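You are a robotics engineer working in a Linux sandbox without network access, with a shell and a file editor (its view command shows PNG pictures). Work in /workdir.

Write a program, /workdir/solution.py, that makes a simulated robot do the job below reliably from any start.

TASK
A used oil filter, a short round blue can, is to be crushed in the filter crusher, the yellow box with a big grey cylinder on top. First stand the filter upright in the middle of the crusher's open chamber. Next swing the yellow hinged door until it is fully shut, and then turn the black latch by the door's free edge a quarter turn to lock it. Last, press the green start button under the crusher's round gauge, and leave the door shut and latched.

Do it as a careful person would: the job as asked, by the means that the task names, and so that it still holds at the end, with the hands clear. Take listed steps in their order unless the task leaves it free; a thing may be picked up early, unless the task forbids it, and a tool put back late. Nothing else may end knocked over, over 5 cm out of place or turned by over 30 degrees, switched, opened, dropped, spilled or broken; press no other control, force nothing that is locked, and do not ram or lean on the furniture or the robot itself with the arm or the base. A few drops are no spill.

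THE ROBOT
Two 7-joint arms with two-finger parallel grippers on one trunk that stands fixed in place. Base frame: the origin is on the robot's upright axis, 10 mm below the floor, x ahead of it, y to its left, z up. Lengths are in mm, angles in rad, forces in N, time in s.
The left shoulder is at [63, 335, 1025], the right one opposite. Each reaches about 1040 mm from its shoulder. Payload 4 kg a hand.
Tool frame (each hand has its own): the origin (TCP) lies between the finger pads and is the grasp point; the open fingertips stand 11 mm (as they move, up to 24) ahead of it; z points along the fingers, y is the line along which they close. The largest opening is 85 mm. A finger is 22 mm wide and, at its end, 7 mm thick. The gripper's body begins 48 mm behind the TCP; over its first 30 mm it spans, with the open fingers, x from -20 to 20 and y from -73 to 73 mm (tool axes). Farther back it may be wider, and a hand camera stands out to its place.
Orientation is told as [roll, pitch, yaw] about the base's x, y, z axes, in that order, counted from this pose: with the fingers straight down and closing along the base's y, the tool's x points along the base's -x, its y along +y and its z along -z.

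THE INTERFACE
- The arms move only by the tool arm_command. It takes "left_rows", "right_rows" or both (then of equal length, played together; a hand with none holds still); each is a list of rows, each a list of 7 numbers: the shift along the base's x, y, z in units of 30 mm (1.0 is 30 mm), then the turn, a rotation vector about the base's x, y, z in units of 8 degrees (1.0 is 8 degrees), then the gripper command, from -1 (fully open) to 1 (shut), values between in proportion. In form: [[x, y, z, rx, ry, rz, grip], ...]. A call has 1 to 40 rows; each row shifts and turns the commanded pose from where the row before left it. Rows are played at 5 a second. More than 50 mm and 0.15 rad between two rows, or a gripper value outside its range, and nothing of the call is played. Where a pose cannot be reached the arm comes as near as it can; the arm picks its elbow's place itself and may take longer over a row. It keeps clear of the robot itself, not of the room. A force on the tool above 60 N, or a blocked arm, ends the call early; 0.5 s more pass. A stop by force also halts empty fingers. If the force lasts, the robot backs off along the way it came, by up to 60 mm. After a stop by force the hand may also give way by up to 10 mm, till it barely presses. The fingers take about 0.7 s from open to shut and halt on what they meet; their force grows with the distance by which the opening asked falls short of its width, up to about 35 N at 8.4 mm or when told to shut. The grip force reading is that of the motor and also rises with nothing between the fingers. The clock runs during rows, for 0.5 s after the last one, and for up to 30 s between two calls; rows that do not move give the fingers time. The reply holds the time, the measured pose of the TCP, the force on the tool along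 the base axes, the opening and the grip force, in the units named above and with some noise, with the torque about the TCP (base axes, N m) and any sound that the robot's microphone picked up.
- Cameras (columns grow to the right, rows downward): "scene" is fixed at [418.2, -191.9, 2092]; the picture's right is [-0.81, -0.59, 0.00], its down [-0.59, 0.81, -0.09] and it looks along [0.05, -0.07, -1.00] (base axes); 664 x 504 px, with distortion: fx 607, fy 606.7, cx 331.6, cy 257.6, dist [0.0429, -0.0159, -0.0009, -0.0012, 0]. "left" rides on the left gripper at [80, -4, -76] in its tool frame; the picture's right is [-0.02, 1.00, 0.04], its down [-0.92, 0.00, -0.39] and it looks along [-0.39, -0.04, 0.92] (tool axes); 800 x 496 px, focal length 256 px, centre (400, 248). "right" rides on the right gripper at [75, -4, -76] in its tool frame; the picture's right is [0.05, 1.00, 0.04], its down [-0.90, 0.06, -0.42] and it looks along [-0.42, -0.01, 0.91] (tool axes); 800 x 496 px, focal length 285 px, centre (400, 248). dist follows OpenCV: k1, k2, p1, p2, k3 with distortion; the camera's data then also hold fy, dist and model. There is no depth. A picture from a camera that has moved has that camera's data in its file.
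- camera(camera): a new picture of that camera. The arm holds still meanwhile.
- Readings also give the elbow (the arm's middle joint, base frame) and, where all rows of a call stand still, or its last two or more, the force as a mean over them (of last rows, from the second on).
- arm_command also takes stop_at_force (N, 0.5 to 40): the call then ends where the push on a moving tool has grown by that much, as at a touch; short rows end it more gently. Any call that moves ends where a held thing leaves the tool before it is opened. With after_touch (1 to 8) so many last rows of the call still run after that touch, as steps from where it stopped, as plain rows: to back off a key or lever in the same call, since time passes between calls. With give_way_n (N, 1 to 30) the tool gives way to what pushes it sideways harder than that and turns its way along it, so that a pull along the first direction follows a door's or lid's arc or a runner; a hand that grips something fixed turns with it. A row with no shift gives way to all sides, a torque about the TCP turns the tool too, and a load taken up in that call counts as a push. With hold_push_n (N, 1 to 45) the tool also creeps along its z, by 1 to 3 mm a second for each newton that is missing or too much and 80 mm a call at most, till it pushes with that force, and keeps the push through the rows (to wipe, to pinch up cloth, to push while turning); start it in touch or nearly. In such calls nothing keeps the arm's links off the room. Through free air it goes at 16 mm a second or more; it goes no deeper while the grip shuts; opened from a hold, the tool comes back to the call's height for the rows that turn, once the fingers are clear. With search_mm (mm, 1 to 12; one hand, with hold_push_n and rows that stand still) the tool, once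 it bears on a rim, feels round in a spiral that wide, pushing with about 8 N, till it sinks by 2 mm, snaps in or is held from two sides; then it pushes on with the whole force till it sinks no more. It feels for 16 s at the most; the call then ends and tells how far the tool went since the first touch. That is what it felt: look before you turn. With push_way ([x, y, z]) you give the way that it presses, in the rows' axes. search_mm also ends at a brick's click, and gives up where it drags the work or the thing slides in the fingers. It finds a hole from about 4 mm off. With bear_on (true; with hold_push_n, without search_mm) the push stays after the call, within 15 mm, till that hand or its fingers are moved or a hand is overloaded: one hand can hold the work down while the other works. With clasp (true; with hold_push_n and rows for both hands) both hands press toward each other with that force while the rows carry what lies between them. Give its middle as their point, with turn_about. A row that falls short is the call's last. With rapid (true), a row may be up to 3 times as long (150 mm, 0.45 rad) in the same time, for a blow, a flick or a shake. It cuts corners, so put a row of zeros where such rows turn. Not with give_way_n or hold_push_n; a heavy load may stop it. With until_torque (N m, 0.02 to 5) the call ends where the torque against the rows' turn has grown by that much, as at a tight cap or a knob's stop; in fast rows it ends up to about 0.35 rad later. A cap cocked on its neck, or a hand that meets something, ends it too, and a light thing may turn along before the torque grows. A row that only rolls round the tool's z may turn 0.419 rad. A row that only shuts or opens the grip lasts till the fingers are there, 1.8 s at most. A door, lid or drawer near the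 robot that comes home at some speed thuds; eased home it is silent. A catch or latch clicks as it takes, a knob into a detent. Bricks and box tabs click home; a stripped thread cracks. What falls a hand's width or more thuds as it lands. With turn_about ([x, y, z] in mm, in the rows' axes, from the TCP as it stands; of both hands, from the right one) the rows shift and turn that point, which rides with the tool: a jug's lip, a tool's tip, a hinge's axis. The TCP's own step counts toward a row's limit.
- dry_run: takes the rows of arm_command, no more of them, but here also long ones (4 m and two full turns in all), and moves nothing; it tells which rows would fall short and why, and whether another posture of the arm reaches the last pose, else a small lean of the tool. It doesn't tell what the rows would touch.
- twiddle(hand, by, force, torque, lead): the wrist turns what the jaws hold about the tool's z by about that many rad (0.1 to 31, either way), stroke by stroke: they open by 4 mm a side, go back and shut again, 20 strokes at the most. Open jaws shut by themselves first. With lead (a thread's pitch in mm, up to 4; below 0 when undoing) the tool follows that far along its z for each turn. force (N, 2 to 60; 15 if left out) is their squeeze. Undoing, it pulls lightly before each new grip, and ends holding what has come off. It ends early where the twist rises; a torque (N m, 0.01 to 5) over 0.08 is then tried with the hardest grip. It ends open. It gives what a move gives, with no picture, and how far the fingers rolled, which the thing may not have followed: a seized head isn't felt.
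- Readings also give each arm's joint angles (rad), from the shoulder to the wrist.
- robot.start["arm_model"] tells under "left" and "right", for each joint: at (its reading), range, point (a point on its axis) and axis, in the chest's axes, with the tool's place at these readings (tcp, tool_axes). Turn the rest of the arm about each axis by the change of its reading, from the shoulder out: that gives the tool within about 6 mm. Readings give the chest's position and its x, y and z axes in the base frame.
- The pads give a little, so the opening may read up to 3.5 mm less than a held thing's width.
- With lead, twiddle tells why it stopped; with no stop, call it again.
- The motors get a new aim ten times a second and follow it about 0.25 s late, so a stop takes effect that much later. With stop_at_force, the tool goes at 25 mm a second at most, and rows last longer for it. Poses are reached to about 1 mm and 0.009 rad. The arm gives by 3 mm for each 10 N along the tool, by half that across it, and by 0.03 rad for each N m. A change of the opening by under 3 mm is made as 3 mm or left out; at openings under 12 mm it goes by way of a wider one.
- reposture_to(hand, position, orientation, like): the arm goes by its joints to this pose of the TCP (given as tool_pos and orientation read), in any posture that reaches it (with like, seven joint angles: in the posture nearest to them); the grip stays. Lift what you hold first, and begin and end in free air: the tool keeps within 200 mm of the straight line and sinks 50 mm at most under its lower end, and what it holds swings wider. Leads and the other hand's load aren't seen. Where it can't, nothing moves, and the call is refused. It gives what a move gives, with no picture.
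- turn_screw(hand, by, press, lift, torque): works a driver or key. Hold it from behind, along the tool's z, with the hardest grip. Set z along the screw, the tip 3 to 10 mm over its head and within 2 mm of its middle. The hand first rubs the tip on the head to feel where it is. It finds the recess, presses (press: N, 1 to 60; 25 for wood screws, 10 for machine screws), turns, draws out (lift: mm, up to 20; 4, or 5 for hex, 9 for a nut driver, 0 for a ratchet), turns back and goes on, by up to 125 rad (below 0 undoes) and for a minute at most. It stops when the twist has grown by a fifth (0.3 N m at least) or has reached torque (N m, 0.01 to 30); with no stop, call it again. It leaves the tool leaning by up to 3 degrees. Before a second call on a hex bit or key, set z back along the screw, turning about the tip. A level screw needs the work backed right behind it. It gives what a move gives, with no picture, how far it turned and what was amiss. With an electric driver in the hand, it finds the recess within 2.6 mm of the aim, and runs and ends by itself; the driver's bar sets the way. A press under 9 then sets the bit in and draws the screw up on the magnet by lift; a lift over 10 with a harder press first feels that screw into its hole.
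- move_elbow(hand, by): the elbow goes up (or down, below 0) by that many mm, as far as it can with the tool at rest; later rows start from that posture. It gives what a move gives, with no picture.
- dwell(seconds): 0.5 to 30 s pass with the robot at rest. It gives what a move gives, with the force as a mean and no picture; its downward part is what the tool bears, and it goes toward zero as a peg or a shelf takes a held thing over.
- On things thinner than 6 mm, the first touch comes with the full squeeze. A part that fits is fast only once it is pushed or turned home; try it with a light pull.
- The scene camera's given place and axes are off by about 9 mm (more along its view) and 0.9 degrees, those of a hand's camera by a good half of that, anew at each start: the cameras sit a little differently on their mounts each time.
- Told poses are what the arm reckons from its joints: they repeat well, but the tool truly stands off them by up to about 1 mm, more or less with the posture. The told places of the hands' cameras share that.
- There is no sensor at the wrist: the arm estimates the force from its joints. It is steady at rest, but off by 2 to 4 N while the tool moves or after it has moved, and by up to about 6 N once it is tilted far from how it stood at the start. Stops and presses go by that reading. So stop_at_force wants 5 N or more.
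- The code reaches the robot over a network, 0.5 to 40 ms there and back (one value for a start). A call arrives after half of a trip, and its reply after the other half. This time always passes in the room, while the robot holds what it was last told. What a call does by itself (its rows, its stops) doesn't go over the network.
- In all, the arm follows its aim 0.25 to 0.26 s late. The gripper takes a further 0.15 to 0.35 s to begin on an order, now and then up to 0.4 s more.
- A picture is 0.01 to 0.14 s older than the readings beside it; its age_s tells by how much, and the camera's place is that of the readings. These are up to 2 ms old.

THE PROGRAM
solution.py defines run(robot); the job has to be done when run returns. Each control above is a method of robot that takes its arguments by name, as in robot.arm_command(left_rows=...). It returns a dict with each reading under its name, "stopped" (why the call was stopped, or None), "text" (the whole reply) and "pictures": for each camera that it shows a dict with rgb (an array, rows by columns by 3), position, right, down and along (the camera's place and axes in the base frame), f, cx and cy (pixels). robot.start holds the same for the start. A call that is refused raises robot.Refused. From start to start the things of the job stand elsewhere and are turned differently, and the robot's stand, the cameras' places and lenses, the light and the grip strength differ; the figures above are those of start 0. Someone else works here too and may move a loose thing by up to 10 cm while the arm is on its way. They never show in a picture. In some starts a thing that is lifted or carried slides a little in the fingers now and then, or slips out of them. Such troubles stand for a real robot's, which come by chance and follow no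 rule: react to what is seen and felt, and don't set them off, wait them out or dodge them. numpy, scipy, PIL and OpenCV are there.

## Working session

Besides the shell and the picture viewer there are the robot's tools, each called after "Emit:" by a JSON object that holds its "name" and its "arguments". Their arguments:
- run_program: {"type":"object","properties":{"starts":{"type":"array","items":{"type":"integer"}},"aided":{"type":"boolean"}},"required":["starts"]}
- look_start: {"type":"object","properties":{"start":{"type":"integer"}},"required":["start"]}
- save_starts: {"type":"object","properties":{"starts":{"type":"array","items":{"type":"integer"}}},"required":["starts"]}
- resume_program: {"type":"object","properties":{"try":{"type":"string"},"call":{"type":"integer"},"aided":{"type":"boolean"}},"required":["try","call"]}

Start 0 reads:
clock: 0.0
left_tool_pos: [354.7, 124.1, 1216.0]
left_orientation: [0.0, 0.0, 0.0]
left_ft_force: [0.0, 0.0, 0.0]
left_ft_torque: [0.0, 0.0, 0.0]
left_grip_width: 85.2
left_gripper_force: 0.2
left_joint angles: [0.56, 0.136, -0.058, 1.166, 0.009, 1.84, 2.525]
left_elbow: [111.0, 304.0, 1441.9]
right_tool_pos: [275.8, -606.2, 1237.2]
right_orientation: [-0.001, 0.0, 0.0]
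right_ft_force: [0.0, 0.0, 0.0]
right_ft_torque: [0.0, 0.0, 0.0]
right_grip_width: 85.2
right_gripper_force: 0.0
right_joint angles: [-0.679, 0.122, 0.288, 1.114, -0.037, 1.908, -2.19]
right_elbow: [98.0, -367.9, 1442.1]
chest position: [-0.1, 0.0, 1024.9]
chest axes: [[1.0, 0.0, 0.0], [0.0, 1.0, 0.0], [0.0, 0.0, 1.0]]
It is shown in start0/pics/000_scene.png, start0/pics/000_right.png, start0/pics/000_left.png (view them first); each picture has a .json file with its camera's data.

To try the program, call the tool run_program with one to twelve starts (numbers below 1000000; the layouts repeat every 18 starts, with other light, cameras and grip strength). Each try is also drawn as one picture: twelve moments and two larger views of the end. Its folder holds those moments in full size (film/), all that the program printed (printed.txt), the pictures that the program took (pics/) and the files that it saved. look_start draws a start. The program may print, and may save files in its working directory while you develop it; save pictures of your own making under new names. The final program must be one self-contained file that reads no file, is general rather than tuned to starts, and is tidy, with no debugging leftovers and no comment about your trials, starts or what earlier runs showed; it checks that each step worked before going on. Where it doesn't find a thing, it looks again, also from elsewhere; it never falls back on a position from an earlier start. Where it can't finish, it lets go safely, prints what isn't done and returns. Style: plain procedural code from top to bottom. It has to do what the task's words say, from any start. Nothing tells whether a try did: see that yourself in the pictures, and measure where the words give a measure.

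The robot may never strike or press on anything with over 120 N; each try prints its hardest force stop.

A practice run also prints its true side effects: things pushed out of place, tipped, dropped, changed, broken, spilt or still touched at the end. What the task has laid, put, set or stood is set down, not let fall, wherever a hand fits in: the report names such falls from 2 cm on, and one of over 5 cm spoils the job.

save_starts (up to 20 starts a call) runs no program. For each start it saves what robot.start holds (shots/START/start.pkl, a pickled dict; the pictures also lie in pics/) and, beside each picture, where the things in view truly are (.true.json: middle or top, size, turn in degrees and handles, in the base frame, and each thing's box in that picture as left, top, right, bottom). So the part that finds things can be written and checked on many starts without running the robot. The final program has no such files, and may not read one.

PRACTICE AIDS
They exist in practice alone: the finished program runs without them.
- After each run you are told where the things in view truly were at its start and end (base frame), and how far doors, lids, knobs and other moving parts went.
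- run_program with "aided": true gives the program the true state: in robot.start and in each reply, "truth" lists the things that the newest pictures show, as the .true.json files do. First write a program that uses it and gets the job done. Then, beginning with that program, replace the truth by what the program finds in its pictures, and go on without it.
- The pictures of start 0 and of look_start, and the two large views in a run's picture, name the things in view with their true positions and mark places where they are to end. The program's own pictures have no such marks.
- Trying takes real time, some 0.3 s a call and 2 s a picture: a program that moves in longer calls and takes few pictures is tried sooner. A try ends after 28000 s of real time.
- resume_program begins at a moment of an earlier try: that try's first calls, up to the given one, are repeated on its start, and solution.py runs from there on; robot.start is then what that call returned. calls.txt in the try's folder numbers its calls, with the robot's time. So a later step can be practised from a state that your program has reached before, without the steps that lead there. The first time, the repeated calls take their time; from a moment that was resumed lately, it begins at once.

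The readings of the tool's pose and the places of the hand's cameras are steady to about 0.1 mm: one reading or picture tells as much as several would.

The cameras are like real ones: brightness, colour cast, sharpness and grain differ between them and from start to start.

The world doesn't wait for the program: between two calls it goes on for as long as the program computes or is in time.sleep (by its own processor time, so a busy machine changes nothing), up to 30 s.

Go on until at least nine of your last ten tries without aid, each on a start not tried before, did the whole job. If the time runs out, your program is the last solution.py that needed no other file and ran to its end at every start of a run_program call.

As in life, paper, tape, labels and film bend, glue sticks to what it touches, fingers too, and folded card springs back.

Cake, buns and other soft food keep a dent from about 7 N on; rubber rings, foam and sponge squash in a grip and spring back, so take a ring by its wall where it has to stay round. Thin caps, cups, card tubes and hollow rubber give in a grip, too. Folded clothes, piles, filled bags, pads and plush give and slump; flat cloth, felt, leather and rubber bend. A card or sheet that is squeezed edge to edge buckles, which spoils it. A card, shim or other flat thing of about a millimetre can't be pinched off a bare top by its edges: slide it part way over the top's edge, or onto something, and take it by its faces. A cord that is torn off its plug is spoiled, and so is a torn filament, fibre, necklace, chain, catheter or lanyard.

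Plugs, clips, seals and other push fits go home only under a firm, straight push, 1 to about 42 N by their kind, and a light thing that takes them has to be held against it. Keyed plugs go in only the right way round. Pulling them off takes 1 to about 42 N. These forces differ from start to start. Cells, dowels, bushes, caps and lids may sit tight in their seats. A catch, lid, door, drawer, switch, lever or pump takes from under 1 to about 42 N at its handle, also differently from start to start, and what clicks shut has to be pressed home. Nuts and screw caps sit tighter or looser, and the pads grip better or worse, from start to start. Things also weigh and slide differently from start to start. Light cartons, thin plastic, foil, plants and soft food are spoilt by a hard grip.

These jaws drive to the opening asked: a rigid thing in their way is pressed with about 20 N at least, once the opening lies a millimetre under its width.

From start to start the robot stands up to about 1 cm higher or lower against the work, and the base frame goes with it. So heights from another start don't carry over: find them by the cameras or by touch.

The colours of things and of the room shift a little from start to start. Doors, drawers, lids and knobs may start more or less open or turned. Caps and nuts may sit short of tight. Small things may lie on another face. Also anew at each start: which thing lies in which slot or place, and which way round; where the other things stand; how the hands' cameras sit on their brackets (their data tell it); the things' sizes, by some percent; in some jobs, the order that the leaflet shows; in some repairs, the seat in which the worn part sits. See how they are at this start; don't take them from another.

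```bash
cd /workdir; ls -laR . | head -50; cat start0/pics/*.json
```

```text
.:
total 16
drwxr-xr-x  4 agent agent 4096 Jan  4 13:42 .
drwxr-xr-x 22 root  root  4096 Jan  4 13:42 ..
drwxr-xr-x  2 agent agent 4096 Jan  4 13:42 pics
drwxr-xr-x  3 agent agent 4096 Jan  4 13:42 start0

./pics:
total 8
drwxr-xr-x 2 agent agent 4096 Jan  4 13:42 .
drwxr-xr-x 4 agent agent 4096 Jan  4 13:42 ..

./start0:
total 12
drwxr-xr-x 3 agent agent 4096 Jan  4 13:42 .
drwxr-xr-x 4 agent agent 4096 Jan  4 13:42 ..
drwxr-xr-x 2 agent agent 4096 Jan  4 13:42 pics

./start0/pics:
total 1348
drwxr-xr-x 2 agent agent   4096 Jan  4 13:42 .
drwxr-xr-x 3 agent agent   4096 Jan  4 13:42 ..
-rw-r--r-- 1 agent agent    196 Jan  1  1970 000_left.json
-rw-r--r-- 1 agent agent 433227 Jan  1  1970 000_left.png
-rw-r--r-- 1 agent agent    198 Jan  1  1970 000_right.json
-rw-r--r-- 1 agent agent 475423 Jan  1  1970 000_right.png
-rw-r--r-- 1 agent agent    275 Jan  1  1970 000_scene.json
-rw-r--r-- 1 agent agent 444815 Jan  1  1970 000_scene.png
{"position": [274.4, 120.6, 1291.8], "right": [0.0183, 0.999, -0.0411], "down": [0.9207, -0.0009, 0.3902], "along": [0.3898, -0.045, -0.9198], "f": 255.6, "cx": 400.0, "cy": 248.0, "age_s": 0.038}{"position": [200.8, -610.2, 1312.4], "right": [-0.0472, 0.9981, -0.0393], "down": [0.9053, 0.0594, 0.4205], "along": [0.422, -0.0157, -0.9064], "f": 284.8, "cx": 400.0, "cy": 248.0, "age_s": 0.039}{"position": [418.2, -191.9, 2092.0], "right": [-0.809, -0.5878, 0.0], "down": [-0.5854, 0.8057, -0.0902], "along": [0.053, -0.073, -0.9959], "f": 607.0, "cx": 331.6, "cy": 257.6, "fy": 606.7, "dist": [0.0429, -0.0159, -0.0009, -0.0012, 0], "model": "radial", "age_s": 0.068}
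```

View /workdir/start0/pics/000_scene.png

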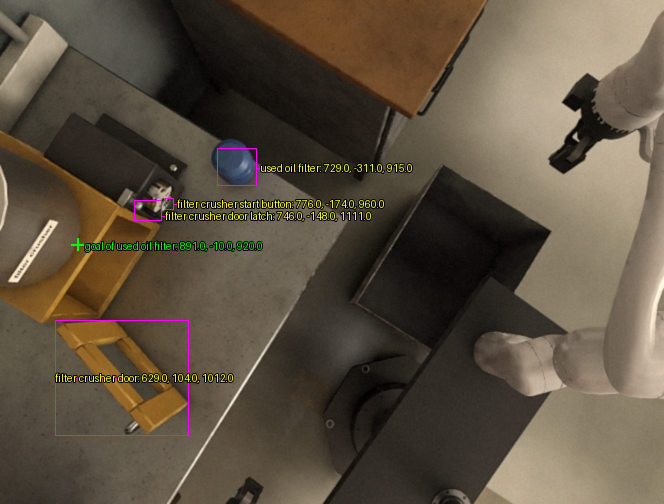

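View /workdir/start0/pics/000_right.png

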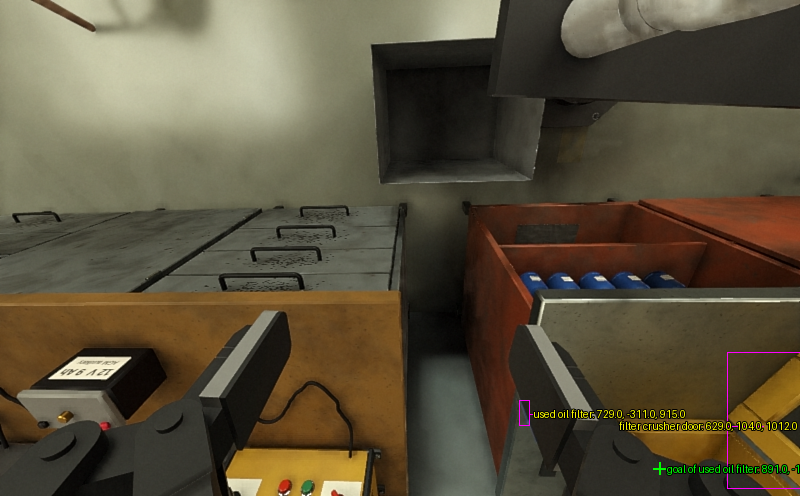

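View /workdir/start0/pics/000_left.png

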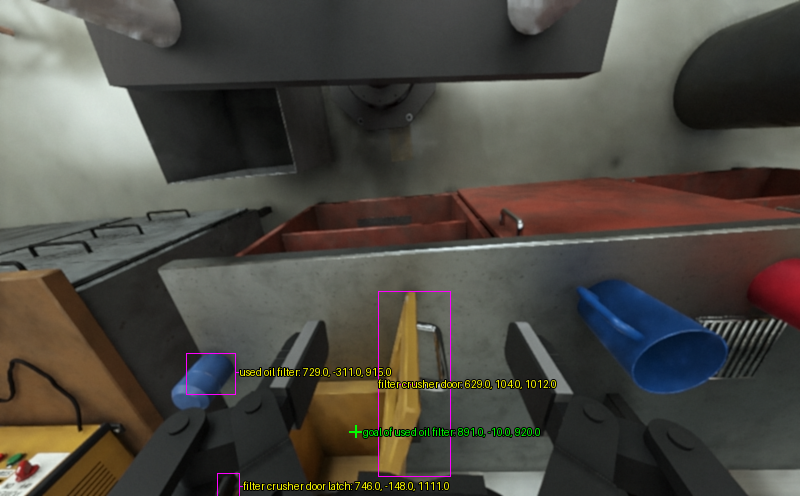

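Emit:
{"name": "save_starts", "arguments": {"starts": [0,1,2,3,4,5,6,7,8,9,10,11,12,13,14,15,16,17]}}

```text
shots/0: start.pkl, pics/000_scene.true.json, pics/000_right.true.json, pics/000_left.true.json
shots/1: start.pkl, pics/000_scene.true.json, pics/000_right.true.json, pics/000_left.true.json
shots/2: start.pkl, pics/000_scene.true.json, pics/000_right.true.json, pics/000_left.true.json
shots/3: start.pkl, pics/000_scene.true.json, pics/000_right.true.json, pics/000_left.true.json
shots/4: start.pkl, pics/000_scene.true.json, pics/000_right.true.json, pics/000_left.true.json
shots/5: start.pkl, pics/000_scene.true.json, pics/000_right.true.json, pics/000_left.true.json
shots/6: start.pkl, pics/000_scene.true.json, pics/000_right.true.json, pics/000_left.true.json
shots/7: start.pkl, pics/000_scene.true.json, pics/000_right.true.json, pics/000_left.true.json
shots/8: start.pkl, pics/000_scene.true.json, pics/000_right.true.json, pics/000_left.true.json
shots/9: start.pkl, pics/000_scene.true.json, pics/000_right.true.json, pics/000_left.true.json
shots/10: start.pkl, pics/000_scene.true.json, pics/000_right.true.json, pics/000_left.true.json
shots/11: start.pkl, pics/000_scene.true.json, pics/000_right.true.json, pics/000_left.true.json
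shots/12: start.pkl, pics/000_scene.true.json, pics/000_right.true.json, pics/000_left.true.json
shots/13: start.pkl, pics/000_scene.true.json, pics/000_right.true.json, pics/000_left.true.json
shots/14: start.pkl, pics/000_scene.true.json, pics/000_right.true.json, pics/000_left.true.json
shots/15: start.pkl, pics/000_scene.true.json, pics/000_right.true.json, pics/000_left.true.json
shots/16: start.pkl, pics/000_scene.true.json, pics/000_right.true.json, pics/000_left.true.json
shots/17: start.pkl, pics/000_scene.true.json, pics/000_right.true.json, pics/000_left.true.json
```

Emit:
{"name": "look_start", "arguments": {"start": 1}}

```text
clock: 0.0
left_tool_pos: [366.3, 85.7, 1197.8]
left_orientation: [0.0, 0.0, 0.0]
left_ft_force: [0.0, 0.0, 0.0]
left_ft_torque: [0.0, 0.0, 0.0]
left_grip_width: 85.2
left_gripper_force: 0.0
left_joint angles: [0.674, 0.204, 0.007, 1.14, -0.002, 1.798, 2.473]
left_elbow: [130.0, 280.9, 1437.1]
right_tool_pos: [317.5, -203.6, 1197.7]
right_orientation: [0.0, 0.0, -0.003]
right_ft_force: [0.0, 0.0, 0.0]
right_ft_torque: [0.0, 0.0, 0.0]
right_grip_width: 85.2
right_gripper_force: 0.1
right_joint angles: [0.543, -0.054, 0.084, 1.426, 0.003, 1.77, 2.681]
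right_elbow: [44.0, -346.0, 1445.1]
chest position: [0.1, -0.0, 1024.8]
chest axes: [[1.0, 0.0001, 0.0], [-0.0001, 1.0, 0.0], [0.0, 0.0, 1.0]]
pictures: runs/002_start1/pics/000_scene.png, runs/002_start1/pics/000_right.png, runs/002_start1/pics/000_left.png
```

```bash
cd /workdir; ls shots/0 shots/0/pics; cat shots/0/pics/*.true.json; python3 -c "
import pickle
d=pickle.load(open('shots/0/start.pkl','rb'))
for k,v in d.items():
    if k!='pictures': print(k,v)
print({k:(v if k!='rgb' else v.shape) for k,v in d['pictures']['scene'].items()})
"; nproc; python3 -c "import cv2,scipy;print(cv2.__version__,scipy.__version__)"; pip list 2>/dev/null
```

```text
shots/0:
pics
start.pkl

shots/0/pics:
000_left.json
000_left.png
000_left.true.json
000_right.json
000_right.png
000_right.true.json
000_scene.json
000_scene.png
000_scene.true.json
{"time_s": 0.0, "things": [{"name": "used oil filter", "centre": [729.0, -311.0, 915.0], "size": [75.0, 75.0, 50.0], "yaw": 131.0, "tilt": 0, "foot_top_z": [890.0, 940.0], "box": [186, 353, 235, 394]}, {"name": "filter crusher chamber", "top": [891.0, -10.0, 920.0], "size": [80.0, 80.0], "yaw": -86.0}, {"name": "filter crusher door", "centre": [629.0, 104.0, 1012.0], "handles": [[562.0, 166.0, 1012.0]], "moves": "turns", "axis": [0.0, 0.0, -1.0], "pivot": [743.0, 90.0, 900.0], "now": 105.6, "shut_open": [0.0, 110.0], "box": [378, 291, 450, 476]}, {"name": "filter crusher door latch", "centre": [746.0, -148.0, 1111.0], "handles": [[736.0, -149.0, 1106.0]], "moves": "turns", "axis": [1.0, 0.07, 0.0], "pivot": [754.0, -147.0, 1106.0], "now": 90.0, "shut_open": [0.0, 90.0], "box": [217, 473, 239, 496]}, {"name": "filter crusher start button", "centre": [776.0, -174.0, 960.0], "handles": [[770.0, -174.0, 960.0]], "moves": "slides", "axis": [1.0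, 0.07, 0.0], "now": -0.0, "shut_open": [0.0, 5.0]}]}{"time_s": 0.0, "things": [{"name": "used oil filter", "centre": [729.0, -311.0, 915.0], "size": [75.0, 75.0, 50.0], "yaw": 131.0, "tilt": 0, "foot_top_z": [890.0, 940.0], "box": [519, 400, 529, 425]}, {"name": "filter crusher chamber", "top": [891.0, -10.0, 920.0], "size": [80.0, 80.0], "yaw": -86.0}, {"name": "filter crusher door", "centre": [629.0, 104.0, 1012.0], "handles": [[562.0, 166.0, 1012.0]], "moves": "turns", "axis": [0.0, 0.0, -1.0], "pivot": [743.0, 90.0, 900.0], "now": 105.6, "shut_open": [0.0, 110.0], "box": [727, 352, 800, 488]}, {"name": "filter crusher door latch", "centre": [746.0, -148.0, 1111.0], "handles": [[736.0, -149.0, 1106.0]], "moves": "turns", "axis": [1.0, 0.07, 0.0], "pivot": [754.0, -147.0, 1106.0], "now": 90.0, "shut_open": [0.0, 90.0]}, {"name": "filter crusher start button", "centre": [776.0, -174.0, 960.0], "handles": [[770.0, -174.0, 960.0]], "moves": "slides", "axis": [1.0, 0.07, 0.0], "now": -0.0, "shut_open": [0.0, 5.0]}]}{"time_s": 0.0, "things": [{"name": "used oil filter", "centre": [729.0, -311.0, 915.0], "size": [75.0, 75.0, 50.0], "yaw": 131.0, "tilt": 0, "foot_top_z": [890.0, 940.0], "box": [217, 148, 256, 185]}, {"name": "filter crusher chamber", "top": [891.0, -10.0, 920.0], "size": [80.0, 80.0], "yaw": -86.0}, {"name": "filter crusher door", "centre": [629.0, 104.0, 1012.0], "handles": [[562.0, 166.0, 1012.0]], "moves": "turns", "axis": [0.0, 0.0, -1.0], "pivot": [743.0, 90.0, 900.0], "now": 105.6, "shut_open": [0.0, 110.0], "box": [55, 320, 188, 435]}, {"name": "filter crusher door latch", "centre": [746.0, -148.0, 1111.0], "handles": [[736.0, -149.0, 1106.0]], "moves": "turns", "axis": [1.0, 0.07, 0.0], "pivot": [754.0, -147.0, 1106.0], "now": 90.0, "shut_open": [0.0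, 90.0], "box": [134, 200, 161, 220]}, {"name": "filter crusher start button", "centre": [776.0, -174.0, 960.0], "handles": [[770.0, -174.0, 960.0]], "moves": "slides", "axis": [1.0, 0.07, 0.0], "now": -0.0, "shut_open": [0.0, 5.0], "box": [165, 198, 173, 209]}]}stopped None
text clock: 0.0
left_tool_pos: [354.7, 124.1, 1216.0]
left_orientation: [0.0, 0.0, 0.0]
left_ft_force: [0.0, 0.0, 0.0]
left_ft_torque: [0.0, 0.0, 0.0]
left_grip_width: 85.2
left_gripper_force: 0.2
left_joint angles: [0.56, 0.136, -0.058, 1.166, 0.009, 1.84, 2.525]
left_elbow: [111.0, 304.0, 1441.9]
right_tool_pos: [275.8, -606.2, 1237.2]
right_orientation: [-0.001, 0.0, 0.0]
right_ft_force: [0.0, 0.0, 0.0]
right_ft_torque: [0.0, 0.0, 0.0]
right_grip_width: 85.2
right_gripper_force: 0.0
right_joint angles: [-0.679, 0.122, 0.288, 1.114, -0.037, 1.908, -2.19]
right_elbow: [98.0, -367.9, 1442.1]
chest position: [-0.1, 0.0, 1024.9]
chest axes: [[1.0, 0.0, 0.0], [0.0, 1.0, 0.0], [0.0, 0.0, 1.0]]
clock 0.0
left_tool_pos [354.7, 124.1, 1216.0]
left_orientation [0.0, 0.0, 0.0]
left_ft_force [0.0, 0.0, 0.0]
left_ft_torque [0.0, 0.0, 0.0]
left_grip_width 85.2
left_gripper_force 0.2
left_joint angles [0.56, 0.136, -0.058, 1.166, 0.009, 1.84, 2.525]
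left_elbow [111.0, 304.0, 1441.9]
right_tool_pos [275.8, -606.2, 1237.2]
right_orientation [-0.001, 0.0, 0.0]
right_ft_force [0.0, 0.0, 0.0]
right_ft_torque [0.0, 0.0, 0.0]
right_grip_width 85.2
right_gripper_force 0.0
right_joint angles [-0.679, 0.122, 0.288, 1.114, -0.037, 1.908, -2.19]
right_elbow [98.0, -367.9, 1442.1]
chest position [-0.1, 0.0, 1024.9]
chest axes [[1.0, 0.0, 0.0], [0.0, 1.0, 0.0], [0.0, 0.0, 1.0]]
arm_model {'left': {'at': [0.5606, 0.13631, -0.05725, 1.16553, 0.0082, 1.83975, 2.52636], 'range': [[-3.05433, 3.05433], [-2.19911, 2.19911], [-3.05433, 3.05433], [0.03491, 2.53073], [-3.05433, 3.05433], [-2.04204, 2.04204], [-3.05433, 3.05433]], 'point': [[60.0, 330.0, -128.4], [62.9, 334.5, 0.0], [90.5, 324.8, 208.4], [111.0, 304.4, 416.9], [271.4, 183.2, 472.4], [354.6, 124.1, 500.6], [354.6, 124.0, 333.1]], 'axis': [[0.0, 0.0, -1.0], [0.5317, 0.8469, 0.0], [0.115, -0.0722, 0.9907], [0.5789, 0.8154, -0.0078], [0.7872, -0.5564, 0.2659], [0.5771, 0.8167, 0.0002], [0.0003, 0.0, -1.0]], 'slides': [False, False, False, False, False, False, False], 'tcp': [354.6, 124.0, 191.1], 'tool_axes': [[-1.0, -0.0001, -0.0003], [-0.0001, 1.0, 0.0], [0.0003, 0.0, -1.0]]}, 'right': {'at': [-0.67841, 0.12287, 0.2885, 1.11317, -0.03665, 1.90834, -2.18969], 'range': [[-3.05433, 3.05433], [-2.19911, 2.19911], [-3.05433, 3.05433], [0.03491, 2.53073], [-3.05433, 3.05433], [-2.04204, 2.04204], [-3.05433, 3.05433]], 'point': [[60.0, -330.0, -128.4], [56.6, -334.2, 0.0], [72.7, -355.3, 208.8], [98.0, -367.9, 417.4], [217.2, -524.4, 486.6], [275.2, -605.7, 521.9], [275.5, -605.9, 354.4]], 'axis': [[0.0, 0.0, 1.0], [0.6275, 0.7786, 0.0], [-0.0954, 0.0769, -0.9925], [0.8214, 0.5692, -0.0349], [-0.5466, 0.7683, -0.3331], [0.8149, 0.5796, -0.0004], [-0.0009, 0.0018, 1.0]], 'slides': [False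, False, False, False, False, False, False], 'tcp': [275.6, -606.1, 212.4], 'tool_axes': [[-1.0, 0.0007, -0.0009], [0.0007, 1.0, -0.0018], [0.0009, -0.0018, -1.0]]}}
{'position': array([ 418.2, -191.9, 2092. ]), 'right': array([-0.809 , -0.5878,  0.    ]), 'down': array([-0.5854,  0.8057, -0.0902]), 'along': array([ 0.053 , -0.073 , -0.9959]), 'f': 607.0, 'cx': 331.6, 'cy': 257.6, 'fy': 606.7, 'dist': array([ 0.0429, -0.0159, -0.0009, -0.0012,  0.    ]), 'model': 'radial', 'age_s': 0.068, 'rgb': (504, 664, 3)}
2
4.12.0 1.16.1
```

```bash
cd /workdir; cat > mont.py <<'E'
import sys,cv2,numpy as np
def mont(files,out,cols,scale=1.0):
    ims=[cv2.imread(f) if isinstance(f,str) else f for f in files]
    ims=[cv2.resize(i,None,fx=scale,fy=scale,interpolation=cv2.INTER_AREA if scale<1 else cv2.INTER_CUBIC) for i in ims]
    h=max(i.shape[0] for i in ims);w=max(i.shape[1] for i in ims)
    rows=(len(ims)+cols-1)//cols
    M=np.zeros((rows*h,cols*w,3),np.uint8)
    for k,i in enumerate(ims):
        r,c=divmod(k,cols);M[r*h:r*h+i.shape[0],c*w:c*w+i.shape[1]]=i
    cv2.imwrite(out,M)
if __name__=='__main__':
    mont(sys.argv[4:],sys.argv[1],int(sys.argv[2]),float(sys.argv[3]))
E
python3 mont.py pics/m1.png 3 1 shots/{0..8}/pics/000_scene.png
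python3 mont.py pics/m2.png 3 1 shots/{9..17}/pics/000_scene.png
```

```text
(no output)
```

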